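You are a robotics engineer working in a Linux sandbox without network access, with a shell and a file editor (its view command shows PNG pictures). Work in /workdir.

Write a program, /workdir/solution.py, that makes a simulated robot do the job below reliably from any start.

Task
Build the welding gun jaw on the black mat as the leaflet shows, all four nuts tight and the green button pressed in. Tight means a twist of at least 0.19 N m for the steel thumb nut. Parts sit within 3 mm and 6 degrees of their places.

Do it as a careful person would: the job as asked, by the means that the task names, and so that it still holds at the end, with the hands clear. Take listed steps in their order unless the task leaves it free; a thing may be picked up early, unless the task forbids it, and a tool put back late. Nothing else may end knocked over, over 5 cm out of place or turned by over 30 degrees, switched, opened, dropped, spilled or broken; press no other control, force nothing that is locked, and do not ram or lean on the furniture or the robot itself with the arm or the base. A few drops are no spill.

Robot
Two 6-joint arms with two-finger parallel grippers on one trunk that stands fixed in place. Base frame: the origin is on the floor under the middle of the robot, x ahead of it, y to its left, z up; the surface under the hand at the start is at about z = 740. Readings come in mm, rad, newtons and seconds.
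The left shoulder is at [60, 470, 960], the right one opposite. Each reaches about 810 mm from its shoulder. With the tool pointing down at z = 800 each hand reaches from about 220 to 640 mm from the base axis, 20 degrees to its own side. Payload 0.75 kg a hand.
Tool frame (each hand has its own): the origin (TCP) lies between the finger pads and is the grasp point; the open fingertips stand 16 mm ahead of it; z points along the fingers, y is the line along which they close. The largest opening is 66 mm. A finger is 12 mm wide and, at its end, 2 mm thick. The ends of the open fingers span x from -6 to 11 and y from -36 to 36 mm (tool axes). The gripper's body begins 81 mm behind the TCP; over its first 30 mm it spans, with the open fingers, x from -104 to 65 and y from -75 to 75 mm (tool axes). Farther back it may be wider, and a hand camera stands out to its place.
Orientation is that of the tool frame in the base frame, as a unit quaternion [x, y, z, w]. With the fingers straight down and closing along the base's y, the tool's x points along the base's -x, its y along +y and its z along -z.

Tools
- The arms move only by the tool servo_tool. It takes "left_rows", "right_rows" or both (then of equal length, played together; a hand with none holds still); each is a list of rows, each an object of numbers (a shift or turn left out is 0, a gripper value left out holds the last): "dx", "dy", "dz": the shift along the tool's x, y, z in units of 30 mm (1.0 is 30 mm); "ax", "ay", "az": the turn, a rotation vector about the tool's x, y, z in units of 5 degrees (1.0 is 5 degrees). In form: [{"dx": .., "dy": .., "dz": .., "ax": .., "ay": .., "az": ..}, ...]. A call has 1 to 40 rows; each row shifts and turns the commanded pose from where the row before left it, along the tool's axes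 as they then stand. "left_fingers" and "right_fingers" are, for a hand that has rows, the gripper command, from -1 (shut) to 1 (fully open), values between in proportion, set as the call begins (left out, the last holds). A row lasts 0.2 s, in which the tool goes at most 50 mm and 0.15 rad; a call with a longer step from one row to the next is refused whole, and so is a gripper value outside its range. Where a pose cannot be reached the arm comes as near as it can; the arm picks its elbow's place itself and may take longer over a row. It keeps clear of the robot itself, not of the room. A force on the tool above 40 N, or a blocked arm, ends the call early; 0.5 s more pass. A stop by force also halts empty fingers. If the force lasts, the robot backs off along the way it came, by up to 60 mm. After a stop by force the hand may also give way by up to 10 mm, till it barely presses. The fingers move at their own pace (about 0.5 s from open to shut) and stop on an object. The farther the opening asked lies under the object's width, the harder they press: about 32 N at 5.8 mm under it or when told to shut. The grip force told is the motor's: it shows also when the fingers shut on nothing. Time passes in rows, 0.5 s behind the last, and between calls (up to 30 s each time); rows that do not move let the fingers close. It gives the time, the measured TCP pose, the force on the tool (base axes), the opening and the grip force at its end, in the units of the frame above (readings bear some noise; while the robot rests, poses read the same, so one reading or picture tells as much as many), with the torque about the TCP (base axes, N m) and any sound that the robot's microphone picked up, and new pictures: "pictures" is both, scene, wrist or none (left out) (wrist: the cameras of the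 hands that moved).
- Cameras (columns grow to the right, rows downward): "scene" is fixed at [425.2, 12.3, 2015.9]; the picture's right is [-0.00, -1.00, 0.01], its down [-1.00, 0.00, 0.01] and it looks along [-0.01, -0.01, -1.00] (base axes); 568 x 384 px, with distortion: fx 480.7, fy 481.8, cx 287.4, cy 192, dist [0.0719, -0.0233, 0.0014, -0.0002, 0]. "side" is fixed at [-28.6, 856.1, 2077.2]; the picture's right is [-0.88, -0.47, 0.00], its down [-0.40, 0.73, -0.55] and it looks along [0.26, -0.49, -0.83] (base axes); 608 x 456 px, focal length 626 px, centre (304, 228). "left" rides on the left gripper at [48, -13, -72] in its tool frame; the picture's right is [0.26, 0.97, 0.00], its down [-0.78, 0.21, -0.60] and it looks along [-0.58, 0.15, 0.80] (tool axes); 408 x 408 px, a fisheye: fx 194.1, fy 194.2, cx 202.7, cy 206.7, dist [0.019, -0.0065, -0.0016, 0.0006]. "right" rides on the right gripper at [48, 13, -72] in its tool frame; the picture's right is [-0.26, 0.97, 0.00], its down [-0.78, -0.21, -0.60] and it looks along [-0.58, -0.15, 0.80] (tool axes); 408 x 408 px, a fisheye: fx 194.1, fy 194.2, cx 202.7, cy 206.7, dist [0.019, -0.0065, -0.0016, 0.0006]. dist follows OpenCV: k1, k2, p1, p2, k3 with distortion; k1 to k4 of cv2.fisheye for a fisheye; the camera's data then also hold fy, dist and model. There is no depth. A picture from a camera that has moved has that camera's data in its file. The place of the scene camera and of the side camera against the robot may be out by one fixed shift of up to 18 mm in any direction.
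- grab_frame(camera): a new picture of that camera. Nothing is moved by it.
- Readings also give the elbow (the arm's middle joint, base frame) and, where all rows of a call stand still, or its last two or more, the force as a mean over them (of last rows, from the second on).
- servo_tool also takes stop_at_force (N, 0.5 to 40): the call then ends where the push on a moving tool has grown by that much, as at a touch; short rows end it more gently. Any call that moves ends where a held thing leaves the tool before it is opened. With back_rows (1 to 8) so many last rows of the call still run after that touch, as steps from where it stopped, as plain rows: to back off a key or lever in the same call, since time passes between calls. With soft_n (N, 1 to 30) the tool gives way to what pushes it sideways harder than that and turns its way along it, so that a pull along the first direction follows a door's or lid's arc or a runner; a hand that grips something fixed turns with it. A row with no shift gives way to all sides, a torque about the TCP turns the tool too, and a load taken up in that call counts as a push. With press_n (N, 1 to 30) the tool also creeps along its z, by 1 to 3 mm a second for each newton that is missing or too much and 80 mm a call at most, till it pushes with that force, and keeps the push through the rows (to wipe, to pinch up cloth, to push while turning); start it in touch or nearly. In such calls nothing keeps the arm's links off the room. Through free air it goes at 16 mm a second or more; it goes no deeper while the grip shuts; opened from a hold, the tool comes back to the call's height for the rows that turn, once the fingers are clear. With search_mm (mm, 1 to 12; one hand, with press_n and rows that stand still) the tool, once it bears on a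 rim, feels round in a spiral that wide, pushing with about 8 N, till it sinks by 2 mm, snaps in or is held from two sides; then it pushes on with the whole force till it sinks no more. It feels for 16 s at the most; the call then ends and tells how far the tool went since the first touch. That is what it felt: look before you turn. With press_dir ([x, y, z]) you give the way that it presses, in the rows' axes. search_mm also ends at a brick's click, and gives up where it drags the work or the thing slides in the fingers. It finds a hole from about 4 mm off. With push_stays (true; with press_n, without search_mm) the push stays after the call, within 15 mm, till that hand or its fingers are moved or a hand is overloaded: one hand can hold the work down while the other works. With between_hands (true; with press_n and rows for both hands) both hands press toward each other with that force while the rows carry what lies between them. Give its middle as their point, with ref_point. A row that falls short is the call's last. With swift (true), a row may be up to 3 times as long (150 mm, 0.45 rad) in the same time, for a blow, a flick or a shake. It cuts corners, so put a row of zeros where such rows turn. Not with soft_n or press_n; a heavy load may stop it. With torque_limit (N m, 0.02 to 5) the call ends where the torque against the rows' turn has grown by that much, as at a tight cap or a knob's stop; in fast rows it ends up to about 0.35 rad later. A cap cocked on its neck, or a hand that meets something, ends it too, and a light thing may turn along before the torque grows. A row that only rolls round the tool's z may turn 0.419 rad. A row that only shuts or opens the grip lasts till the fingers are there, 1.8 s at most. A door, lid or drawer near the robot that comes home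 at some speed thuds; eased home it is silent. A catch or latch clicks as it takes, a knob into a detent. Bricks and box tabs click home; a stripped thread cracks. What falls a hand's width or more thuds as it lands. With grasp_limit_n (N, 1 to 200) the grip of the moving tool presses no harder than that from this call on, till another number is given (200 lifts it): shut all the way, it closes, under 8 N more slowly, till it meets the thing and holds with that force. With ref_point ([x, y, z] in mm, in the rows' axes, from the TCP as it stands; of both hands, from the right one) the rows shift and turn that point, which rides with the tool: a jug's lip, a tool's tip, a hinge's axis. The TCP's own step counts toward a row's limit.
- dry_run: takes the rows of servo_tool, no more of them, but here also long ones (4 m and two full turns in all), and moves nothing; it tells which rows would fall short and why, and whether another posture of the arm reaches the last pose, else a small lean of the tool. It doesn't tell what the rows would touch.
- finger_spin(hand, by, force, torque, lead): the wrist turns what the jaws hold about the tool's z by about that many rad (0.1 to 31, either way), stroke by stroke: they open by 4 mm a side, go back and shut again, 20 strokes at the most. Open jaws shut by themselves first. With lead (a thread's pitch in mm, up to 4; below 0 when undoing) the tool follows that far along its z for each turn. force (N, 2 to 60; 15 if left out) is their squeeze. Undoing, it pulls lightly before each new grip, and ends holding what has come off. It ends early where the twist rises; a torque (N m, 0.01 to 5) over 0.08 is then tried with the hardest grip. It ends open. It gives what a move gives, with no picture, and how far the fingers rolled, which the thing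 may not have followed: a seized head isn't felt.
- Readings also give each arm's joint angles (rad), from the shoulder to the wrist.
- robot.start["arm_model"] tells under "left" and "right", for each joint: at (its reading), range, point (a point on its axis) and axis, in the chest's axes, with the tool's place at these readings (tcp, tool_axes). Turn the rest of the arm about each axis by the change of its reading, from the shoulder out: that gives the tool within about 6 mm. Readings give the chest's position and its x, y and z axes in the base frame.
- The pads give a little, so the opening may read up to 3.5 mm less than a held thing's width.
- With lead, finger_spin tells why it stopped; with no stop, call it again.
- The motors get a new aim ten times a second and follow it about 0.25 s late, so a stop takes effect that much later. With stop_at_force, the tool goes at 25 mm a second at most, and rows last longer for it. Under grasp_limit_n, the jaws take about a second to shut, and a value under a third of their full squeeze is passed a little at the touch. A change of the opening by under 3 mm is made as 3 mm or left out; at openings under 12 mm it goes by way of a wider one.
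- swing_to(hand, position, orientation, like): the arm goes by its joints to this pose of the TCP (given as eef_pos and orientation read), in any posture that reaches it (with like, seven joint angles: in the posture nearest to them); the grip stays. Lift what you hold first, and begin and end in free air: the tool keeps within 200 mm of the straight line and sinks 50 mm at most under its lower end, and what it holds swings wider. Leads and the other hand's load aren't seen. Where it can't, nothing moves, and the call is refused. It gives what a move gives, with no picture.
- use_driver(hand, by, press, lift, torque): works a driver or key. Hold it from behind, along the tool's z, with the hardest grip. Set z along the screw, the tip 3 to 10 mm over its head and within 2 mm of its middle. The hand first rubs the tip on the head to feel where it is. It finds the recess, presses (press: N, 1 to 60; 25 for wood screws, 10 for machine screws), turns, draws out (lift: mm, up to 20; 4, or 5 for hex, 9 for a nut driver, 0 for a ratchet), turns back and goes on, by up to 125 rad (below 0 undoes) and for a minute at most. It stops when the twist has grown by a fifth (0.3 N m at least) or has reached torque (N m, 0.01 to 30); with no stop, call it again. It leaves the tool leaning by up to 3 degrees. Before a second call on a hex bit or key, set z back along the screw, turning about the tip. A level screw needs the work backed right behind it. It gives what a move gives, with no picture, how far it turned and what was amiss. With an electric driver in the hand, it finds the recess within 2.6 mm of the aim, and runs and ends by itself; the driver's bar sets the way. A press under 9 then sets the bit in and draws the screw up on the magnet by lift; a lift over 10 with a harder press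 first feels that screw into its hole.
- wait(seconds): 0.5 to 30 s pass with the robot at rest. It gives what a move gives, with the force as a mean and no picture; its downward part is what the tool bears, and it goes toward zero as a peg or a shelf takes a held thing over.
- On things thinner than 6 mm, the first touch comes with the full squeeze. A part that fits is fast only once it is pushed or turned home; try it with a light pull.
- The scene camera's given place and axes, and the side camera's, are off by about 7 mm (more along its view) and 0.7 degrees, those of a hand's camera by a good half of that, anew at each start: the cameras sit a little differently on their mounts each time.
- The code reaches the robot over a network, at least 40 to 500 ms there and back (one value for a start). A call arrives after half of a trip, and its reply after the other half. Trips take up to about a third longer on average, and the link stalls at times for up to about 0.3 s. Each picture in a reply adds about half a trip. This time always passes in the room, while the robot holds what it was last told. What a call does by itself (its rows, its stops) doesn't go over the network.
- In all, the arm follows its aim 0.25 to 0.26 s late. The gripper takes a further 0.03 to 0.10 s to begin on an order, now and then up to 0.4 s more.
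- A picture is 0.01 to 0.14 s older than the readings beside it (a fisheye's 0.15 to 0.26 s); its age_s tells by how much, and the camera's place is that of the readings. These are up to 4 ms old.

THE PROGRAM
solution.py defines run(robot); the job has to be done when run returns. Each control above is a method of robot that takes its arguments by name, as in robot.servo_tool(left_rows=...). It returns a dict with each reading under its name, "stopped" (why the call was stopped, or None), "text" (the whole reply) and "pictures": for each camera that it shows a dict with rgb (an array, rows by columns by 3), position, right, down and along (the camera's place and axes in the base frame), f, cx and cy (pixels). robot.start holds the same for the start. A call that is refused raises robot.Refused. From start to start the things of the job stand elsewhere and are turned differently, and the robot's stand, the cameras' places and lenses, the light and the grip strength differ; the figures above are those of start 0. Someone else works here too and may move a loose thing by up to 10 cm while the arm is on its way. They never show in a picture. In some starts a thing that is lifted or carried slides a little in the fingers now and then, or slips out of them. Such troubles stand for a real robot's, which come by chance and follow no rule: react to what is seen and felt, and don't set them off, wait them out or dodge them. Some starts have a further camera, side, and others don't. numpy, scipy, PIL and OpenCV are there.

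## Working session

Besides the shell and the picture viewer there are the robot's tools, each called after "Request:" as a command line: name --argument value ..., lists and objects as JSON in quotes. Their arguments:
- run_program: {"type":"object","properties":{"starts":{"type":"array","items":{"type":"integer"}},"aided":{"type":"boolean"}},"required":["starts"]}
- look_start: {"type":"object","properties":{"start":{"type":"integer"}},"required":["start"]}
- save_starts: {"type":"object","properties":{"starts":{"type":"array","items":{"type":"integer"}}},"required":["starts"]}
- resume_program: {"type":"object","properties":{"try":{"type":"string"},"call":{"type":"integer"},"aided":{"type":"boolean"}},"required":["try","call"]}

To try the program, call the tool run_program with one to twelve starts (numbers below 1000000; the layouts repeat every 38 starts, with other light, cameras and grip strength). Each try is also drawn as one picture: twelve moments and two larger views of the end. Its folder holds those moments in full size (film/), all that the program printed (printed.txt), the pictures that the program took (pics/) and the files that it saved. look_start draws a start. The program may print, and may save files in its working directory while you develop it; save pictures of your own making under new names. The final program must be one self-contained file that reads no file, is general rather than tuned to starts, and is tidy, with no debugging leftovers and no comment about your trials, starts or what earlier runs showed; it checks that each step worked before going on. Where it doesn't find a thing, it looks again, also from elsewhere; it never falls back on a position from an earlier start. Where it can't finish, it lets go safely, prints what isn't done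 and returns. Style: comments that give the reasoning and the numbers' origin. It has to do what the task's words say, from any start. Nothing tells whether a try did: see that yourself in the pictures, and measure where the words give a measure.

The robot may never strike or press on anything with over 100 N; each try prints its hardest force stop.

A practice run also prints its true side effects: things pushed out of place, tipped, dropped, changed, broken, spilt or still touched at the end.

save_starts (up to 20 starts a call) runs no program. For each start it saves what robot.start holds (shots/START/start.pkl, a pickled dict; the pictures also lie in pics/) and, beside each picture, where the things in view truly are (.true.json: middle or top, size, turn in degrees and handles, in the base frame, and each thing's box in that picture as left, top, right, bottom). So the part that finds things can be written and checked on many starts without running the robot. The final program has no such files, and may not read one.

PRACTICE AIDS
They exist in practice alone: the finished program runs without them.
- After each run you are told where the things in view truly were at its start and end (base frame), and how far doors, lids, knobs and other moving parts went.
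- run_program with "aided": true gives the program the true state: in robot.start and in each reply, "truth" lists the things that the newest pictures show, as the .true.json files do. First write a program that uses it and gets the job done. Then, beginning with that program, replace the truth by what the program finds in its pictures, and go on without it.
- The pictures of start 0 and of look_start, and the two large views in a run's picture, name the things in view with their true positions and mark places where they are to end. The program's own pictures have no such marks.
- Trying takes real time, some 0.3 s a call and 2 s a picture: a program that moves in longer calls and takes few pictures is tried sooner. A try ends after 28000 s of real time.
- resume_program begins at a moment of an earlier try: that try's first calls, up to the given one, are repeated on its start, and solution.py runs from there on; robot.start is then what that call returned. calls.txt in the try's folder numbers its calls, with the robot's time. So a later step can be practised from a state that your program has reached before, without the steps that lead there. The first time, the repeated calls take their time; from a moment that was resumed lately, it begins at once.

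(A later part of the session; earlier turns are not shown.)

```bash
cd /workdir; wc -l src/*; cat src/a_geometry* src/b_camera* src/c_parts*
```

```text
   266 src/a_geometry.py
   155 src/b_camera.py
   130 src/c_parts.py
   224 src/d_belief.py
   315 src/e_arm.py
   122 src/f_eyes.py
   548 src/g_finder.py
   279 src/h_planner.py
   333 src/i_hands.py
   608 src/j_build.py
    12 src/k_main.py
  2992 total
import itertools
from collections import namedtuple

import cv2
import numpy as np
from scipy.spatial import ConvexHull

# ----------------------------------------------------------------------------------------------
# Rigid motions. Lengths are mm, angles rad, poses 4 x 4 matrices.
# ----------------------------------------------------------------------------------------------
X, Y, Z = np.eye(3)
DEG = np.pi / 180
TABLE = 740.0  # the bench top, from the task's description


def norm(v):
    return np.linalg.norm(v, axis=-1)


def unit(v):
    v = np.asarray(v, float)
    return v / (norm(v)[..., None] + 1e-12)


def wrap(angle):
    return (angle + np.pi) % (2 * np.pi) - np.pi


def rot(v):
    return cv2.Rodrigues(np.asarray(v, float))[0]


def rotvec(R):
    v = np.array([R[2, 1] - R[1, 2], R[0, 2] - R[2, 0], R[1, 0] - R[0, 1]]) / 2
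    s, c = norm(v), (np.trace(R[:3, :3]) - 1) / 2
    if s < 1e-6 and c < 0:
        return cv2.Rodrigues(np.ascontiguousarray(R[:3, :3]))[0].ravel()
    return v * (np.arctan2(s, c) / s if s > 1e-12 else 1.0)


def angle_between(a, b):
    return np.arctan2(norm(np.cross(a, b)), np.dot(a, b))


def turn_onto(a, b):
    """The least rotation that takes direction a onto b."""
    axis = np.cross(a, b)
    if norm(axis) < 1e-9:
        axis = np.cross(a, X if abs(unit(a)[0]) < 0.9 else Y)
    return rot(unit(axis) * angle_between(a, b))


def pose(p=(0, 0, 0), R=None):
    T = np.eye(4)
    T[:3, 3] = p
    if R is not None:
        T[:3, :3] = R
    return T


def flat_pose(x, y, z, yaw=0.0):
    return pose((x, y, z), rot(Z * yaw))


def inverse(T):
    return pose(-T[:3, :3].T @ T[:3, 3], T[:3, :3].T)


def apply(T, points):
    return np.asarray(points, float) @ T[:3, :3].T + T[:3, 3]


def shifted(T, by):
    return pose(T[:3, 3] + by, T[:3, :3])


def nudged(T, step):
    """T shifted by step[:3] and turned by step[3:] about its own origin, in the outer axes."""
    return pose(T[:3, 3] + step[:3], rot(step[3:]) @ T[:3, :3])


def gap(T, U):
    """The step for which nudged(T, step) is U."""
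    return np.r_[U[:3, 3] - T[:3, 3], rotvec(U[:3, :3] @ T[:3, :3].T)]


def heading(T):
    return np.arctan2(T[1, 0], T[0, 0])


def cross_matrix(v):
    return np.array([[0, -v[2], v[1]], [v[2], 0, -v[0]], [-v[1], v[0], 0.0]])


# ----------------------------------------------------------------------------------------------
# Shapes: unions of convex solids, with the lines that a camera sees of them.
# ----------------------------------------------------------------------------------------------
class Piece:
    """One convex solid or one mark on a face.

    planes: rows (n, d), inside where n.x <= d.   creases: rows (point, tangent, n1, n2) along the
    edges between two faces.   limbs: rows (axis point, axis, radius) of round walls, whose outline
    depends on the viewer.   skin: rows (point, normal) on the surface.
    """

    def __init__(self, paint, planes=None, creases=(), limbs=(), skin=(), bore=None):
        self.paint, self.planes, self.bore = paint, planes, bore
        self.creases = np.vstack(creases) if len(creases) else np.zeros((0, 12))
        self.limbs = np.vstack(limbs) if len(limbs) else np.zeros((0, 7))
        self.skin = np.vstack(skin) if len(skin) else np.zeros((0, 6))


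def columns(points, *others):
    return np.hstack([points] + [np.broadcast_to(o, (len(points), np.shape(o)[-1])) for o in others])


def along(a, b, step, least=1):
    n = max(least, int(norm(b - a) / step + 0.37))
    return a + (np.arange(n)[:, None] + 0.5) / n * (b - a)


def circle(axis, n):
    u = unit(np.cross(axis, Y if abs(axis[1]) < 0.9 else X))
    a = (np.arange(n)[:, None] + 0.5) * 2 * np.pi / n
    return np.cos(a) * u + np.sin(a) * np.cross(axis, u)


def prism(lower, upper, paint, step=4.0):
    """The solid between two level, convex, anticlockwise rings of corners."""
    lower, upper = np.array(lower, float), np.array(upper, float)
    sides = unit(np.cross(np.roll(lower, -1, 0) - lower, upper - lower))
    planes = np.vstack([np.c_[sides, (sides * lower).sum(1)], [*Z, upper[0, 2]], [*-Z, -lower[0, 2]]])
    creases, skin = [], []
    for i, side in enumerate(sides):
        j = (i + 1) % len(sides)
        for ring, face in ((lower, -Z), (upper, Z)):
            creases.append(columns(along(ring[i], ring[j], step), unit(ring[j] - ring[i]), side, face))
        creases.append(columns(along(lower[i], upper[i], step), unit(upper[i] - lower[i]), side, sides[i - 1]))
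        for a in along(lower[i], upper[i], 1.5 * step):
            b = lower[j] + (upper[j] - lower[j]) * (a[2] - lower[0, 2]) / (upper[0, 2] - lower[0, 2])
            skin.append(columns(along(a, b, 1.5 * step), side))
    for ring, face in ((lower, -Z), (upper, Z)):
        low, high = ring.min(0), ring.max(0)
        grid = (along(low * X, high * X, 1.5 * step)[:, None] + along(low * Y, high * Y, 1.5 * step)).reshape(-1, 3) + low * Z
        skin.append(columns(grid[(grid @ sides.T < planes[:-2, 3] - 1).all(1)], face))
    return Piece(paint, planes, creases, skin=skin)


def slab(outline, z0, z1, paint, step=4.0):
    return prism([(x, y, z0) for x, y in outline], [(x, y, z1) for x, y in outline], paint, step)


def rectangle(x0, x1, y0, y1, z):
    y0, y1 = sorted((y0, y1))
    return [(x0, y0, z), (x1, y0, z), (x1, y1, z), (x0, y1, z)]


def box(x0, x1, y0, y1, z0, z1, paint, step=4.0):
    return prism(rectangle(x0, x1, y0, y1, z0), rectangle(x0, x1, y0, y1, z1), paint, step)


def rod(a, b, radius, paint, rims=(True, True), step=2.5):
    a, b = np.array(a, float), np.array(b, float)
    axis = unit(b - a)
    sides = circle(axis, 10)
    planes = np.vstack([np.c_[sides, sides @ a + radius * np.cos(np.pi / 10)], [*axis, axis @ b], [*-axis, -axis @ a]])
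    out = circle(axis, max(12, int(2 * np.pi * radius / step + 0.37)))
    creases, skin = [], [columns(c + radius * sides, sides) for c in along(a, b, 2 * step)]
    for end, face, has_rim in ((a, -axis, rims[0]), (b, axis, rims[1])):
        if has_rim:
            creases.append(columns(end + radius * out, np.cross(axis, out), out, face))
            skin += [columns(end + share * radius * sides, face) for share in (0.3, 0.78)]
    return Piece(paint, planes, creases, [columns(along(a, b, step, 2), axis, [radius])], skin)


def post(x, y, z0, z1, diameter, paint, rims=(True, True)):
    return rod((x, y, z0), (x, y, z1), diameter / 2, paint, rims)


def tube(path, radius, paint):
    return [rod(a, b, radius, paint, (False, False), 4.0) for a, b in zip(path, path[1:])]


def hole(x, y, z0, z1, diameter, through=True):
    out = circle(Z, max(12, int(np.pi * diameter / 2.5 + 0.37)))
    faces = ((z1, Z), (z0, -Z)) if through else ((z1, Z),)
    creases = [columns((x, y, z) + diameter / 2 * out, np.cross(Z, out), n, n) for z, n in faces]
    return Piece("hole", creases=creases, bore=(x, y, z0, z1, diameter / 2))


def lump(points, paint):
    """The convex hull of some points, as an obstacle without lines of its own."""
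    faces = ConvexHull(points).equations * [1, 1, 1, -1]
    _, first = np.unique(np.round(faces, 4), axis=0, return_index=True)
    piece = Piece(paint, faces[first])
    piece.corners = np.array(points, float)
    return piece


class Shape:
    def __init__(self, *pieces):
        self.pieces = pieces
        self.bores = [p.bore for p in pieces if p.bore]
        self.creases = np.vstack([p.creases for p in pieces])
        self.limbs = np.vstack([p.limbs for p in pieces])
        self.crease_piece = np.concatenate([np.full(len(p.creases), i) for i, p in enumerate(pieces)])
        self.limb_piece = np.concatenate([np.full(len(p.limbs), i) for i, p in enumerate(pieces)])
        solids = [p.planes for p in pieces if p.planes is not None]
        most = max(map(len, solids))
        self.planes = np.array([np.vstack([s, np.repeat(s[:1], most - len(s), 0)]) for s in solids])
        skin = np.vstack([p.skin for p in pieces])
        paint = np.concatenate([np.full(len(p.skin), p.paint, object) for p in pieces])
        bare = self.depth(skin[:, :3] + 0.8 * skin[:, 3:]) > 0
        for x, y, _, _, radius in self.bores:
            bare &= norm(skin[:, :2] - (x, y)) > radius + 0.7
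        self.skin, self.paint = skin[bare], paint[bare]
        self.cloud = np.vstack([skin[:, :3], self.creases[:, :3]] + [getattr(p, "corners", np.zeros((0, 3))) for p in pieces])
        self.middle = (self.cloud.min(0) + self.cloud.max(0)) / 2
        self.radius = norm(self.cloud - self.middle).max()

    def depth(self, points):
        """Distance to the nearest solid, below zero inside (an underestimate off corners)."""
        heights = points @ self.planes[..., :3].reshape(-1, 3).T - self.planes[..., 3].ravel()
        return heights.reshape(len(points), *self.planes.shape[:2]).max(2).min(1)

    def sunk(self, points, depth):
        """Which points lie at least this deep in a solid (below zero: that near to one), and not in a hole."""
        inside = self.depth(points) < -depth
        for x, y, _, _, radius in self.bores:
            inside &= norm(points[:, :2] - (x, y)) > radius + depth
        return inside

    def hides(self, points, eye, margin=-0.35):
        """Which points lie behind or in a solid as seen from eye (all in the shape's frame)."""
        hidden = np.zeros(len(points), bool)
        sight = eye - points
        share = np.clip(((self.middle - points) * sight).sum(1) / (sight ** 2).sum(1), 0, 1)
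        near = norm(points + share[:, None] * sight - self.middle) < self.radius + abs(margin) + 1
        if near.any():
            normals, size = self.planes[..., :3].reshape(-1, 3).T, (near.sum(), *self.planes.shape[:2])
            room = (self.planes[..., 3].ravel() + margin - points[near] @ normals).reshape(size)
            rate = (sight[near] @ normals).reshape(size)
            share = room / np.where(np.abs(rate) < 1e-9, 1e-9, rate)
            enters = np.where(rate < -1e-9, share, 0).max(2)
            leaves = np.where(rate >= -1e-9, share, 1).min(2)
            hidden[near] = (np.maximum(enters, 0) < np.minimum(leaves, 1)).any(1)
        return hidden

    def lines(self, eye):
        """Points, tangents, outward directions, piece numbers and is-outline flags facing eye."""
        P, T, N1, N2 = np.split(self.creases, 4, 1)
        sight = unit(eye - P)
        front1, front2 = (sight * N1).sum(1) > 0.02, (sight * N2).sum(1) > 0.02
        C, A, r = self.limbs[:, :3], self.limbs[:, 3:6], self.limbs[:, 6:]
        towards = eye - C
        towards -= (towards * A).sum(1, keepdims=True) * A
        sine = np.minimum(r / (norm(towards)[:, None] + 1e-9), 1)
        forward, aside = unit(towards) * sine, np.cross(A, unit(towards)) * np.sqrt(1 - sine ** 2)
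        outside = sine[:, 0] < 0.9
        return dict(
            points=np.vstack([P, C + r * (forward + aside), C + r * (forward - aside)]),
            tangents=np.vstack([T, A, A]),
            outward=np.vstack([N1 + N2, forward + aside, forward - aside]),
            piece=np.r_[self.crease_piece, self.limb_piece, self.limb_piece],
            outline=np.r_[front1 != front2, outside, outside],
            facing=np.r_[front1 | front2, outside, outside])


# ----------------------------------------------------------------------------------------------
# Pictures
# ----------------------------------------------------------------------------------------------
def some(table, keep):
    return {name: column[keep] for name, column in table.items()}


def log_colours(rgb):
    logs = np.log(rgb.astype(np.float32) + 8)
    return logs @ np.array([[1, -1, 0], [0, -1, 1], [1 / 3] * 3], np.float32).T


def edge_field(tones, clarity):
    """Clarity times (cos, sin) of twice the edge's direction at each pixel, thinned to the edge's middle."""
    gx, gy = (cv2.Sobel(tones, cv2.CV_32F, dx, 1 - dx, ksize=3) / 8 for dx in (1, 0))
    xx, yy, xy = (gx * gx).sum(-1), (gy * gy).sum(-1), (gx * gy).sum(-1)
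    power = xx + yy + 1e-6
    weight = clarity(np.sqrt(power)) / cv2.dilate(power, np.ones((3, 3)))
    return np.stack([(xx - yy) * weight, 2 * xy * weight], -1).astype(np.float32)


def doubled(directions):
    x, y = np.moveaxis(directions, -1, 0)
    return np.stack([x * x - y * y, 2 * x * y], -1)


class View:
    """A picture with its lens and its pose T (columns: right, down, along)."""
    # Brightness and two colour differences; colour counts double, since shadows hardly change it.
    MIX = np.array([[0.33, 0.34, 0.33], [1.0, 0.0, -1.0], [-0.6, 1.2, -0.6]], np.float32)

    def __init__(self, picture):
        self.rgb = np.asarray(picture["rgb"])
        self.told = pose(picture["position"], self.nearest_rotation(picture))
        self.frame = None  # the filter's estimate of the pose, once there is one
        self.used = set()  # the things whose edges in this picture the filter has had
        self.focal = np.array([picture["f"], picture.get("fy", picture["f"])])
        self.centre = np.array([picture["cx"], picture["cy"]])
        self.fisheye = picture.get("model") == "fisheye"
        self.dist = np.asarray(picture.get("dist", np.zeros(5)), float)
        self.screens = []  # (shape, pose in the camera's frame, margin) of the camera's own gripper
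        self.tones = self.rgb.astype(np.float32) @ self.MIX.T
        # Most of a picture is even, so its usual slope is the grain that an edge has to stand out of.
        middle = cv2.blur(self.tones[40:200, 100:300], (3, 1))
        self.grain = float(np.percentile(norm(middle[2:] - middle[:-2]) / 2, 40))

    @staticmethod
    def nearest_rotation(picture):
        u, _, vt = np.linalg.svd(np.array([picture["right"], picture["down"], picture["along"]], float).T)
        return u @ vt

    @property
    def T(self):
        return self.told if self.frame is None else self.frame.T

    @property
    def eye(self):
        return self.T[:3, 3]

    def pixels(self, points):
        T = self.T
        q = (points - T[:3, 3]) @ T[:3, :3]
        k = self.dist
        if self.fisheye:
            r = np.hypot(q[..., 0], q[..., 1]) + 1e-9
            t = np.minimum(np.arctan2(r, q[..., 2]), 1.5)
            t2 = t * t
            xy = q[..., :2] * (t * (1 + t2 * (k[0] + t2 * (k[1] + t2 * (k[2] + t2 * k[3])))) / r)[..., None]
        else:
            x, y = (np.clip(q[..., i] / np.maximum(q[..., 2], 1), -1.2, 1.2) for i in (0, 1))
            r2 = x * x + y * y
            s = 1 + r2 * (k[0] + r2 * (k[1] + r2 * k[4]))
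            xy = np.stack([x * s + 2 * k[2] * x * y + k[3] * (r2 + 2 * x * x),
                           y * s + k[2] * (r2 + 2 * y * y) + 2 * k[3] * x * y], -1)
        return xy * self.focal + self.centre

    def rays(self, pixels):
        xy, k = (np.asarray(pixels, float) - self.centre) / self.focal, self.dist
        if self.fisheye:
            r = t = norm(xy) + 1e-9
            for _ in range(5):
                t2 = t * t
                t = r / (1 + t2 * (k[0] + t2 * (k[1] + t2 * (k[2] + t2 * k[3]))))
            q = np.concatenate([xy * (np.sin(t) / r)[..., None], np.cos(t)[..., None]], -1)
        else:
            bare = xy
            for _ in range(5):
                r2 = (bare ** 2).sum(-1, keepdims=True)
                bare = xy / (1 + r2 * (k[0] + r2 * (k[1] + r2 * k[4])))
            q = unit(np.concatenate([bare, np.ones_like(bare[..., :1])], -1))
        return q @ self.T[:3, :3].T

    def on_level(self, pixels, z):
        rays = self.rays(pixels)
        return self.eye + rays * ((z - self.eye[2]) / np.minimum(rays[..., 2], -0.02))[..., None]

    def inside(self, pixels, border=3):
        height, width = self.rgb.shape[:2]
        ok = ((pixels > border) & (pixels < (width - 1 - border, height - 1 - border))).all(-1)
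        if self.fisheye:  # the lens's image circle ends 62 degrees off its axis
            ok &= norm((pixels - self.centre) / self.focal) < 1.07 - border / self.focal[0]
        return ok

    def sees(self, points, others=()):
        """Which points are in the picture and not behind the gripper or one of others (shape, pose)."""
        ok = self.inside(self.pixels(points))
        screens = [(shape, self.T @ T, margin) for shape, T, margin in self.screens]
        for shape, T, margin in screens + [(shape, T, -0.35) for shape, T in others]:
            if ok.any():
                back = inverse(T)
                ok[ok] = ~shape.hides(apply(back, points[ok]), apply(back, self.eye), margin)
        return ok

    def lines_of(self, shape, T):
        """The lines of a shape at pose T that face this camera, in the base frame."""
        lines = shape.lines(apply(inverse(T), self.eye))
        lines.update(points=apply(T, lines["points"]), tangents=lines["tangents"] @ T[:3, :3].T, outward=lines["outward"] @ T[:3, :3].T)
        return some(lines, lines["facing"] & (norm(np.cross(lines["tangents"], unit(lines["points"] - self.eye))) > 0.2))

    def across(self, points, tangents):
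        """Pixels, their lines' normals in the picture, and px along that normal per mm of shift."""
        at = self.pixels(points)
        slopes = (self.pixels(points[:, None] + 0.05 * np.eye(3)) - at[:, None]) / 0.05
        run = unit(np.einsum("nij,ni->nj", slopes, tangents))
        normals = run[:, ::-1] * (1, -1)
        return at, normals, np.einsum("nij,nj->ni", slopes, normals)

    @staticmethod
    def sample(image, pixels):
        flat = pixels.reshape(-1, 2).astype(np.float32)
        count = len(flat)
        flat = np.vstack([flat, np.zeros((-count % 256 or 0, 2), np.float32)]).reshape(-1, 256, 2)
        if not count:
            return np.zeros(pixels.shape[:-1] + image.shape[2:], image.dtype)
        values = cv2.remap(image, flat, None, cv2.INTER_LINEAR, borderMode=cv2.BORDER_REPLICATE)
        return values.reshape(-1, *image.shape[2:])[:count].reshape(pixels.shape[:-1] + image.shape[2:])

    def edges_near(self, at, normals, reach, most=3):
        """Offsets (px) and clarity (0 to 1) of the clearest edges that cross each normal within reach."""
        steps = np.arange(-2 * int(reach) - 4, 2 * int(reach) + 5) / 2
        spots = at[:, None] + steps[:, None] * normals[:, None]
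        run = normals[:, None, ::-1] * (1, -1)
        profile = sum(self.sample(self.tones, spots + k * run) for k in (-1, 0, 1)) / 3
        slope = norm(profile[:, 3:] - profile[:, :-3]) / 1.5
        steps = (steps[3:] + steps[:-3]) / 2
        before, here, after = slope[:, :-2], slope[:, 1:-1], slope[:, 2:]
        peaks = np.where((here >= before) & (here > after), here, 0)
        exact = steps[1:-1] + 0.25 * (before - after) / np.minimum(before - 2 * here + after, -1e-6)
        order = np.argsort(-peaks, 1)[:, :most]
        return np.take_along_axis(exact, order, 1), self.clarity(np.take_along_axis(peaks, order, 1))

    def clarity(self, slope):
        return np.clip((slope - 1.0 - 1.8 * self.grain) / (7 + 2 * self.grain), 0, 1)


# ----------------------------------------------------------------------------------------------
# The parts, as measured in hand-camera pictures. Rounded edges make small parts look about 0.4 mm
# thinner than they are; the sizes here are the ones that a picture shows. A part's frame has its
# origin under its main hole; when built in, x points to the robot's right, y away from it, z up.
# ----------------------------------------------------------------------------------------------
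STUDS = dict(A=(0.0, 0.0), B=(95.0, 0.0), P=(120.0, 50.0), C=(-5.0, 100.0))
LEVER_HOLE, BUTTON_HOLE = (120.0, 100.0), (50.0, 95.0)
LONG, SHORT = 62.0, 57.0  # the tops of studs A and B, which take a washer under the nut, and of P and C
PLATE = [(-25, -16.6), (130, -16.6), (147.8, 1.2), (147.8, 66.6), (95.3, 119), (-10, 119), (-25, 104)]
TRAY_PEGS = [(-85 + 50 * k, 12) for k in range(3)] + [(-86, -38.5)] + [(-80 + 53 * k, -90) for k in range(4)]
TRAY_STANDS = [(-75, 75, 25), (0, 75, 25), (75, 75, 15), (75, 20, 15)]  # bars: middle and half length


class Kind:
    """A sort of thing. rests: the rotations in which it lies still on a level top.

    Turned parts have a profile of (z0, z1, diameter) steps; any turn about their z is as good as another.
    """

    def __init__(self, name, pieces, count=1, profile=None, grips=(), two_faced=False, rests=(np.eye(3),), mass=0.0):
        self.name, self.count, self.profile, self.grips, self.two_faced, self.mass = name, count, profile, grips, two_faced, mass
        self.shape = Shape(*pieces)
        self.rests = list(rests)
        self.height = self.shape.cloud[:, 2].max()
        self.centre = grips[0][0][:3, 3] if grips else self.shape.middle  # of its mass

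    def resting(self, R, x, y, level):
        """The pose with rotation R whose middle is over (x, y) and whose lowest point is on level."""
        middle = R @ self.shape.middle
        return pose((x - middle[0], y - middle[1], level - (self.shape.cloud @ R[2]).min()), R)


def turned(name, count, profile, bore, paint):
    """A turned part. It rests on an end, on its side unless it is flat, or leaning on the rims of its two steps."""
    (_, step, narrow), (_, height, wide) = profile[0], profile[-1]
    leans = [0] + [np.pi / 2] * (height > 10) + [np.pi, np.arctan2(step, (wide - narrow) / 2)] * (wide > narrow)
    pieces = [post(0, 0, z0, z1, d, paint, (True, d == wide)) for z0, z1, d in profile]
    pieces += [hole(0, 0, 0, height, bore)] if bore else []
    return Kind(name, pieces, count, profile, two_faced=wide == narrow, rests=[rot(Y * lean) for lean in leans])


def copper(path, tip):
    """A bent copper tube at half the block's height, and the brass tip at its end."""
    path = [np.array([x, y, 9.0]) for x, y in path + [tip]]
    return tube(path[:-1], 7.8, "copper") + tube(path[-2:], 7.3, "brass")


def sheet_on_stand(width, height, lean):
    """A sheet that leans back from its lower edge; only its own four edges count as lines."""
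    depth = height * np.sin(lean)
    wedge = prism(rectangle(-width / 2, width / 2, 0, depth + 30, 0),
                  rectangle(-width / 2, width / 2, depth, depth + 2, height * np.cos(lean)), "paper", 12)
    wedge.creases = wedge.creases[wedge.creases[:, :3] @ wedge.planes[0, :3] > -0.1]
    return wedge


def pinch(point, width, cost=0.0, yaw=0, roll=0):
    """A grip on a part that is not turned: a point between the pads and the width there.

    The pads close along the part's y, turned by yaw and roll (degrees). A grip that costs 1 or more
    is off the centre of mass, and only good for shifting the part.
    """
    return pose(point, rot(Z * yaw * DEG) @ rot(X * roll * DEG)), width, cost


BASE = Kind("base plate", [slab(PLATE, 0, 8, "blue")] + [post(*xy, 8, LONG if name in "AB" else SHORT, 7.4, "steel") for name, xy in STUDS.items()])
MAT = Kind("mat", [box(-175, 175, -90, 90, 0, 1.8, "black", 9)])
TRAY = Kind("tray", [box(-110, 110, -115, 115, 0, 17.6, "grey", 7), hole(-25, -38.4, 0, 17.6, 6.7, False),
                     hole(45, -38.4, 0, 17.6, 12.7, False)] + [post(x, y, 17.6, 23.3, 6.2, "grey", (False, True)) for x, y in TRAY_PEGS]
            + [box(x - 6, x + 6, y - half, y + half, 17.6, 25.8, "grey") for x, y, half in TRAY_STANDS])
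RACK = Kind("rack", [box(x - 6, x + 6, -48, 48, 0, 12, "grey") for x in (-30, 30)] + [box(-24, 24, -3, 3, 0, 6, "grey")])
LEAFLET = Kind("leaflet", [sheet_on_stand(420, 297, 30 * DEG)])
STRIP = Kind("brown strip", [box(-65, 65, -14.9, 14.9, 0, 6, "brown"), hole(-47.5, 0, 0, 6, 14.2), hole(47.5, 0, 0, 6, 14.2)],
             2, grips=[pinch((x, 0, 3), 30, abs(x) / 150 + (abs(x) > 20)) for x in (0, -12, 12, -57, 57)], two_faced=True)
STRAIGHT = Kind("straight arm", [box(-17.4, 135, -14.9, 14.9, 0, 17.6, "steel"), hole(0, 0, 0, 17.6, 13.8), hole(95, 0, 0, 17.6, 13.8)]
                + copper([(135, 0), (252, 0), (261, 4), (264, 13)], (264, 27)),
                grips=[pinch((106, 0, 9), 30), pinch((80, 0, 9), 30, 1), pinch((126, 0, 9), 30, 1)], mass=0.42)
HOOKED = Kind("hooked arm", [slab([(-71, -16), (31, -16), (35, -12), (35, 12), (31, 16), (-71, 16), (-75, 12), (-75, -12)], 0, 17.6, "steel"),
                             hole(0, 0, 0, 17.6, 18.6), box(-11, 11, 15, 60, 0, 5.8, "steel"), hole(0, 50, 0, 5.8, 6.3)]
              + copper([(35, 0), (52, 2), (80, 28), (96, 35), (114, 37), (130, 31), (140, 20), (141, 8)], (141, -7)),
              grips=[pinch((23, 0, 9), 32), pinch((0, 31, 3), 22, 1, yaw=90)], mass=0.4)
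CYLINDER = Kind("air cylinder", [box(16, 26, -13.5, 13.5, 0, 27.4, "black", 3), box(26, 77, -12.3, 12.3, 1.4, 26, "steel", 3),
                                 box(77, 87.5, -13.5, 13.5, 0, 27.4, "black", 3), post(0, 0, 0, 11.5, 21.8, "black"), hole(0, 0, 0, 11.5, 9.6),
                                 post(125, 0, 12, 20, 17, "steel"), hole(125, 0, 12, 20, 8), rod((87.5, 0, 15), (117, 0, 15), 2.9, "steel", (False, False))],
                # It may lie on any of its four sides. Held by the round rod, it can be rolled from one to the next.
                grips=[pinch((x, 0, 13.7), 25, abs(x - 52) / 100, roll=roll) for x in (52, 44, 60) for roll in (0, 90, 180, 270)]
                + [pinch((99, 0, 15), 5.8, 1.2, roll=roll) for roll in (45, 135, 225, 315)] + [pinch((0, 0, 6), 21.8, 1.2, yaw) for yaw in (-30, 30)],
                rests=[rot(X * a * np.pi / 2) for a in (0, 1, -1, 2)], mass=0.12)
TOP = Kind("handle plate", [slab(PLATE, 0, 7.7, "blue"), box(31.4, 86.6, 39, 57.2, 7.7, 38.5, "black"), hole(*BUTTON_HOLE, 0, 7.7, 12.2)]
           + [hole(x, y, 0, 7.7, 8.6) for x, y in STUDS.values()], grips=[pinch((59, 48, 23), 19), pinch((59, 48, 23), 55.5, 0.4, yaw=90)], mass=0.4)
WHITE_WASHER = turned("white washer", 2, [(0, 6, 48)], 18.4, "white")
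BROWN_WASHER = turned("brown washer", 2, [(0, 5, 24)], 9, "brown")
BUSH = turned("brass bush", 1, [(0, 29.5, 17.5)], 8.6, "brass")
SLEEVE = turned("white sleeve", 2, [(0, 29.7, 12.7)], 8, "white")
SPACER = turned("black spacer", 1, [(0, 17.6, 17.5)], 9, "black")
NUT = turned("thumb nut", 4, [(0, 4.6, 17), (4.6, 15.4, 24.2)], 9, "steel")
PIN = turned("link pin", 1, [(0, 14, 5.6), (14, 22.6, 13.6)], None, "steel")
BUTTON = turned("green button", 1, [(0, 6.8, 11.3), (6.8, 17, 19.6)], None, "green")
SMALL = (BUSH, SLEEVE, SPACER, NUT, PIN, BUTTON, WHITE_WASHER, BROWN_WASHER)
LARGE = (STRIP, STRAIGHT, HOOKED, CYLINDER, TOP)
MOVABLE = SMALL + LARGE

# The gripper in the tool frame, measured from its own camera and from the other hand's. The
# fingers (y from half the opening) taper to a tip 10 mm wide whose middle is at x = 3.4.
TIP_Z, PAD_X = 17.8, 3.4
FINGERS = {side: Shape(prism(rectangle(-22.1, 19.8, side * 5.6, side * 26.8, -40), rectangle(-1.5, 8.3, 0, side * 1.9, TIP_Z), "black", 2.5),
                       rod((16.7, side * 6, -48.5), (16.7, side * 25.7, -48.5), 10.7, "black"),
                       box(-29, 21, side * 5.6, side * 26, -75, -40, "black", 8)) for side in (1, -1)}
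BODY = Shape(box(-23, 23, -47, 47, -81, -64, "black", 9), box(-23, 23, -75, 75, -111, -81, "black", 9),
             box(-25, 25, -25, 25, -215, -111, "black", 12), box(-108, -23, -24, 24, -138, -78, "black", 12))
LENS_BOX = Shape(box(-12, 12, -12, 12, -24, -1, "black", 6))
# The robot's own platform and its arms' feet in the base frame, as far out as dry_run keeps the hands from them.
PLATFORM = Shape(box(-300, 168, -610, 610, 770, 834, "black", 60), *(box(-50, 168, y - 175, y + 175, 834, 850, "black", 60) for y in (-470, 470)))

# How each paint looks beside the bench's wood: log(red / green), log(blue / green) and log brightness,
# less the wood's. Given are a face that looks up, a wall in the shade, and the scatter about them.
PAINTS = dict(
    wood=((0, 0, 0.08), (0.03, -0.04, -0.45), (0.04, 0.06, 0.15)),
    black=((-0.18, 0.29, -0.75), (0, 0.05, -1.9), (0.08, 0.14, 0.22)),
    blue=((-0.45, 0.6, -0.2), (-0.65, 0.72, -1.5), (0.13, 0.1, 0.25)),
    brass=((0, -0.42, 0), (0.18, -0.85, -0.9), (0.1, 0.17, 0.3)),
    brown=((0.15, 0.13, -0.38), (0.2, 0.03, -1.1), (0.07, 0.08, 0.2)),
    copper=((0.29, -0.16, -0.1), (0.37, -0.24, -0.7), (0.09, 0.11, 0.3)),
    green=((-0.97, -0.29, -0.5), (-0.66, -0.46, -1.3), (0.25, 0.18, 0.3)),
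    grey=((-0.22, 0.32, 0.08), (-0.12, 0.23, -0.9), (0.04, 0.06, 0.15)),
    steel=((-0.21, 0.3, 0.42), (-0.03, 0.08, -0.55), (0.06, 0.09, 0.25)),
    white=((-0.2, 0.28, 0.4), (-0.1, 0.19, -0.35), (0.05, 0.07, 0.2)),
    paper=((-0.12, 0.17, 0.1), (-0.3, 0.35, -0.7), (0.08, 0.09, 0.25)))
```

```bash
cd /workdir; cat src/d_belief* src/f_eyes*
```

```text
# ----------------------------------------------------------------------------------------------
# What is known: one Kalman filter over the arms' errors, the cameras' mounts and all things' poses
# ----------------------------------------------------------------------------------------------
def spread(mm, degrees):
    """Covariance of a pose from standard deviations (one number or three each)."""
    return np.diag(np.r_[np.broadcast_to(mm, 3), np.broadcast_to(degrees, 3) * DEG] ** 2)


def carry(lever):
    """Takes a small shift and turn at one point of a body to the point lever away."""
    M = np.eye(6)
    M[:3, 3:] = -cross_matrix(lever)
    return M


def both(R):
    return np.kron(np.eye(2), R)


class Frame:
    """An uncertain pose, given in a parent frame or in the base frame."""

    def __init__(self, belief, T, covariance, parent=None):
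        self.belief, self.local, self.parent = belief, T, parent
        belief.add(self, covariance)

    @property
    def T(self):
        return self.local if self.parent is None else self.parent.T @ self.local

    def absorb(self, step):
        self.local = nudged(self.local, step)

    def slopes(self):
        """Shift and turn of this frame in the base frame for a step in the filter's state."""
        if self.parent is None:
            J = np.zeros((6, len(self.belief.P)))
            J[:, self.slot] = np.eye(6)
            return J
        outer = self.parent.T
        J = carry(outer[:3, :3] @ self.local[:3, 3]) @ self.parent.slopes()
        J[:, self.slot] += both(outer[:3, :3])
        return J

    def slopes_against(self, other):
        return self.slopes() - carry(self.T[:3, 3] - other.T[:3, 3]) @ other.slopes()

    def hang_on(self, parent):
        """From now on this frame moves with parent (None: it stays where it is)."""
        T = self.T
        J = self.slopes() if parent is None else both(parent.T[:3, :3].T) @ self.slopes_against(parent)
        self.belief.replace(self, J)
        self.local, self.parent = T if parent is None else inverse(parent.T) @ T, parent

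    def loosen(self, covariance):
        self.belief.P[self.slot, self.slot] += covariance

    def reset(self, T, covariance, parent=None):
        self.belief.replace(self, np.zeros((6, len(self.belief.P))))
        self.local, self.parent = T, parent
        self.loosen(covariance)


class Thing(Frame):
    def __init__(self, belief, kind, T, covariance, parent=None):
        super().__init__(belief, T, covariance, parent)
        self.kind, self.shape = kind, kind.shape
        self.sure = True  # its pose is good enough to steady a picture by
        self.doubtful = False  # it may be a chance likeness
        self.built = False

    @property
    def middle(self):
        return apply(self.T, self.shape.middle)

    @property
    def cloud(self):
        return apply(self.T, self.shape.cloud)

    def wobble(self, mm, degrees):
        """A covariance for this thing; a turned part's spin about its own axis never shows, so it gets none."""
        keep = np.eye(6)
        if self.kind.profile:
            keep[3:, 3:] -= np.outer(self.local[:3, 2], self.local[:3, 2])
        return keep @ spread(mm, degrees) @ keep


class Belief:
    def __init__(self):
        self.P = np.zeros((0, 0))
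        self.members = []
        self.random = np.random.default_rng(0)

    def add(self, member, covariance):
        n = len(self.P)
        member.slot, member.prior = slice(n, n + len(covariance)), covariance
        self.P = np.pad(self.P, (0, len(covariance)))
        self.P[member.slot, member.slot] = covariance
        self.members.append(member)

    def remove(self, member):
        self.members.remove(member)
        keep = np.delete(np.arange(len(self.P)), member.slot)
        self.P, n = self.P[np.ix_(keep, keep)], 0
        for other in self.members:
            size = other.slot.stop - other.slot.start
            other.slot, n = slice(n, n + size), n + size

    def replace(self, member, J):
        """The member's error becomes J times the present state's."""
        rows = J @ self.P
        rows[:, member.slot] = rows @ J.T
        self.P[member.slot], self.P[:, member.slot] = rows, rows.T

    def absorb(self, step):
        for member in self.members:
            member.absorb(step[member.slot])

    def observe(self, J, miss, sigma):
        """A direct measurement: J times the state's error equals miss, give or take sigma."""
        PJ = self.P @ J.T
        gain = np.linalg.solve(J @ PJ + np.diag(np.broadcast_to(sigma, len(J)) ** 2), PJ.T).T
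        self.P -= gain @ PJ.T
        self.absorb(gain @ miss)

    def snapshot(self, frame):
        """A new frame that keeps frame's present pose, and still gains from all that is learned later."""
        copy = Frame(self, np.eye(4), np.zeros((6, 6)), frame)
        copy.hang_on(None)
        return copy


class Match:
    """Fits the lines of some things to the edges in some pictures; keep() then teaches the filter.

    sightings: (view, thing, lines) triples. The unknowns are the shift and turn of each thing
    against each view, with the covariance that the filter gives them.
    """
    FLOOR = spread(0.12, 0.12)  # what lens and model errors leave open, however many edges agree

    def __init__(self, belief, sightings):
        self.belief, self.sightings = belief, sightings
        self.A = np.vstack([thing.slopes_against(view.frame) for view, thing, _ in sightings])
        self.C = self.A @ belief.P @ self.A.T
        self.steps = np.zeros(len(self.A))
        self.lay()

    def lay(self):
        """Projects the lines as the present steps have them."""
        self.laid = []
        for (view, thing, lines), step in zip(self.sightings, self.steps.reshape(-1, 6)):
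            R, origin = rot(step[3:]), thing.T[:3, 3]
            arms = (lines["points"] - origin) @ R.T
            at, normals, g = view.across(origin + step[:3] + arms, lines["tangents"] @ R.T)
            # Points closer than 3 px see the same pixels; inner edges are fainter than outlines.
            weights = np.minimum(1, norm(g)) * np.where(lines["outline"], 1, 0.7)
            self.laid.append((view, at, normals, np.c_[g, np.cross(arms, g)], weights))

    def search(self, width=1.0):
        """Random search through all that the covariance allows, narrowing round the best draws."""
        values, vectors = np.linalg.eigh(self.C * width ** 2)
        L = vectors * np.sqrt(np.maximum(values, 0))
        G = np.vstack([J @ L[6 * k:6 * k + 6] for k, (*_, J, _) in enumerate(self.laid)])
        _, sizes, basis = np.linalg.svd(G / np.sqrt(len(G)), full_matrices=False)
        basis = basis[sizes > 0.25][:12]
        if not len(basis) or norm(sizes) < 0.7:
            return
        G, reach = G @ basis.T, int(np.clip(3 * norm(sizes) + 3, 6, 36))
        pick = self.belief.random.permutation(len(G))[:500]
        offsets, clarity, weights = (np.concatenate(c)[pick] for c in zip(*(
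            (*view.edges_near(at, normals, reach, 7), w) for view, at, normals, _, w in self.laid)))
        G, grid = G[pick].astype(np.float32), np.arange(-2 * reach, 2 * reach + 1, dtype=np.float32) / 2
        elite = np.zeros((1, len(basis)))
        blurs = np.geomspace(np.clip(norm(sizes) / 3, 1, 3), 0.8, 5)
        for blur, count, jitter in zip(blurs, (2500, 900, 700, 500, 400), (1, 0.3, 0.15, 0.08, 0.04)):
            merit = (clarity[..., None] * np.exp(-0.5 * ((offsets[..., None] - grid) / blur) ** 2)).max(1)
            merit = (merit - merit.mean(1, keepdims=True)) * weights[:, None]
            draws = elite[np.arange(count) % len(elite)] + self.belief.random.normal(size=(count, len(basis))) * np.minimum(
                1, jitter * sizes[0] / sizes[:len(basis)]) ** 0.5 * jitter ** 0.5
            draws[:len(elite)] = elite
            cells = np.clip(np.rint(2 * draws.astype(np.float32) @ G.T).astype(np.int32) + 2 * reach, 0, 4 * reach)
            scores = merit[np.arange(len(G)), cells].sum(1) - 0.6 * (draws ** 2).sum(1)
            elite = draws[np.argsort(-scores)[:int(4 + 16 * jitter)]]
        self.steps = L @ basis.T @ elite[0]
        self.lay()

    def refine(self, blurs=(1.6, 1.2, 0.8, 0.6)):
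        """Gauss-Newton steps on the nearest clear edges, those far off counting less and less."""
        size = len(self.C)
        for blur in blurs:
            self.H, self.b, self.support = np.zeros((size, size)), np.zeros(size), []
            for k, (view, at, normals, J, weights) in enumerate(self.laid):
                offsets, clarity = view.edges_near(at, normals, 4, 3)
                best = (clarity * np.exp(-0.125 * (offsets / blur) ** 2)).argmax(1)[:, None]
                miss, clarity = (np.take_along_axis(a, best, 1)[:, 0] for a in (offsets, clarity))
                w = weights * clarity / (1 + (miss / blur) ** 2) ** 2 / 0.6 ** 2
                cell = slice(6 * k, 6 * k + 6)
                H, b = J.T @ (J * w[:, None]), J.T @ (w * (miss + J @ self.steps[cell]))
                soften = np.linalg.inv(np.eye(6) + H @ self.FLOOR)
                self.H[cell, cell], self.b[cell] = soften @ H, soften @ b
                self.support.append((weights @ (clarity * (abs(miss) < 1.2)), weights.sum()))
            self.pull = np.linalg.solve(np.eye(size) + self.H @ self.C, self.b)
            self.steps = self.C @ self.pull
            self.lay()
        return self

    def share(self, *things):
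        """The share of the lines (of some things, or of all) that have a clear edge on them."""
        found, total = np.sum([s for s, (_, t, _) in zip(self.support, self.sightings) if t in things or not things], 0)
        return found / (total + 1e-9)

    def surprise(self):
        """How many standard deviations the fit lies from what was believed."""
        return np.sqrt(max(self.pull @ self.steps, 0))

    def keep(self):
        PA = self.belief.P @ self.A.T
        P = self.belief.P - PA @ np.linalg.solve(np.eye(len(self.C)) + self.H @ self.C, self.H) @ PA.T
        self.belief.P = (P + P.T) / 2
        self.belief.absorb(PA @ self.pull)
        for view, thing, _ in self.sightings:
            view.used.add(thing)


# ----------------------------------------------------------------------------------------------
# Following known things in the hand cameras' pictures
# ----------------------------------------------------------------------------------------------
RESTING = spread((0, 0, 0.3), (0.15, 0.15, 0))  # what is open about the height and lean of a thing on a level top
FINGER_KINDS = {side: Kind("finger", shape.pieces) for side, shape in FINGERS.items()}


class Scene(Belief):
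    def __init__(self):
        super().__init__()
        self.things, self.views = [], []

    def put(self, kind, T, covariance, parent=None):
        self.things.append(Thing(self, kind, T, covariance, parent))
        return self.things[-1]

    def forget(self, thing):
        self.things.remove(thing)
        self.remove(thing)

    def all(self, *kinds):
        return [thing for thing in self.things if thing.kind in kinds]

    def one(self, kind):
        return next(iter(self.all(kind)), None)

    def take(self, arm, picture):
        """Makes a view of a picture from this arm's camera at its present pose."""
        view = View(picture)
        view.arm, view.q, view.width, view.frame = arm, arm.q, arm.width, self.snapshot(arm.camera)
        self.screen(view)
        self.views.append(view)
        return view

    def screen(self, view):
        back = inverse(view.arm.camera.local)
        view.screens = [(shape, back @ T, 0.8) for shape, T in view.arm.pieces(view.width)[:3]]

    def drop_views(self):
        """Pictures hold only until something is moved."""
        while self.views:
            self.remove(self.views.pop().frame)

    def sightings(self, view, things, farthest=430, least=6):
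        """(view, thing, lines) for those of things that show enough in a view."""
        things = [t for t in things if norm(t.middle - view.eye) < farthest + t.shape.radius]
        tables = [view.lines_of(t.shape, t.T) for t in things]
        tables = [some(lines, norm(lines["points"] - view.eye) < farthest) for lines in tables]
        if not tables:
            return []
        others = [(t.shape, t.T) for t in self.things if t.kind is not MAT]
        seen = view.sees(np.vstack([lines["points"] for lines in tables]), others)
        parts = np.split(seen, np.cumsum([len(lines["points"]) for lines in tables])[:-1])
        return [(view, t, some(lines, ok)) for t, lines, ok in zip(things, tables, parts) if ok.sum() >= least]

    def fit(self, views, things, width=1.0, **limits):
        """The best match of things to views, or None if none of them shows."""
        sightings = [s for view in views for s in self.sightings(view, [t for t in things if t not in view.used], **limits)]
        if not sightings:
            return None
        match = Match(self, sightings)
        match.search(width)
        return match.refine()

    def calibrate(self, views):
        """Finds a camera's true place on its hand from the fingers' outlines in its pictures."""
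        arm = views[0].arm
        for attempt in range(3):
            fingers, sightings = [], []
            for view in views:
                view.screens = []
                pair = [Thing(self, FINGER_KINDS[s], inverse(arm.camera.local) @ pose((0, s * view.width / 2, 0)), np.zeros((6, 6)), view.frame)
                        for s in (1, -1)]
                for finger in pair:
                    # The finger is exactly known on the tool, so against the camera it has the mount's error.
                    against = arm.tool.slopes_against(arm.camera)
                    lever = arm.tool.T[:3, :3] @ (arm.camera.local @ finger.local)[:3, 3]
                    self.replace(finger, both(arm.camera.T[:3, :3].T) @ carry(lever) @ against)
                    lines = view.lines_of(finger.shape, finger.T)
                    axes = (view.T @ inverse(arm.camera.local))[:3, :3]
                    outward, height = lines["outward"] @ axes, apply(inverse(finger.T), lines["points"])[:, 2]
                    # Only the blade's and the knuckle's outlines stand against the bench.
                    clear = lines["outline"] & ((lines["piece"] == 0) & (height > -30) | (lines["piece"] == 1) & (outward[:, [0, 2]] > 0).all(1))
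                    clear[clear] = view.sees(lines["points"][clear], [(f.shape, f.T) for f in pair])
                    sightings.append((view, finger, some(lines, clear)))
                fingers += pair
            match = Match(self, sightings)
            match.search(1.0 + 0.2 * attempt)
            good = match.refine((2.5, 2, 1.5, 1, 0.8, 0.6)).share() > 0.62
            if good:
                match.keep()
                arm.camera.prior = self.P[arm.camera.slot, arm.camera.slot].copy()
            for finger in fingers:
                self.remove(finger)
            for view in views:
                self.screen(view)
                view.used -= set(fingers)
            if good:
                return match.share()
        return 0

    def steady(self, view, leave_out=()):
        """Corrects a view's pose (and with it the arm's) by the things that are known for sure."""
        things = [t for t in self.things if t.sure and t not in leave_out]
        for width in (1.0, 1.6):
            match = self.fit([view], things, width)
            if match is None:
                return False
            # A thing that has been moved, or is mostly hidden by something unknown, has to stay out of it.
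            agreeing = [s for s in match.sightings if match.share(s[1]) > 0.35]
            if match.share() > 0.4 and agreeing:
                if len(agreeing) < len(match.sightings):
                    steps = [step for step, s in zip(match.steps.reshape(-1, 6), match.sightings) if match.share(s[1]) > 0.35]
                    match = Match(self, agreeing)
                    match.steps = np.concatenate(steps)
                    match.lay()
                    match.refine((0.8, 0.6))
                match.keep()
                return match
        return False
```

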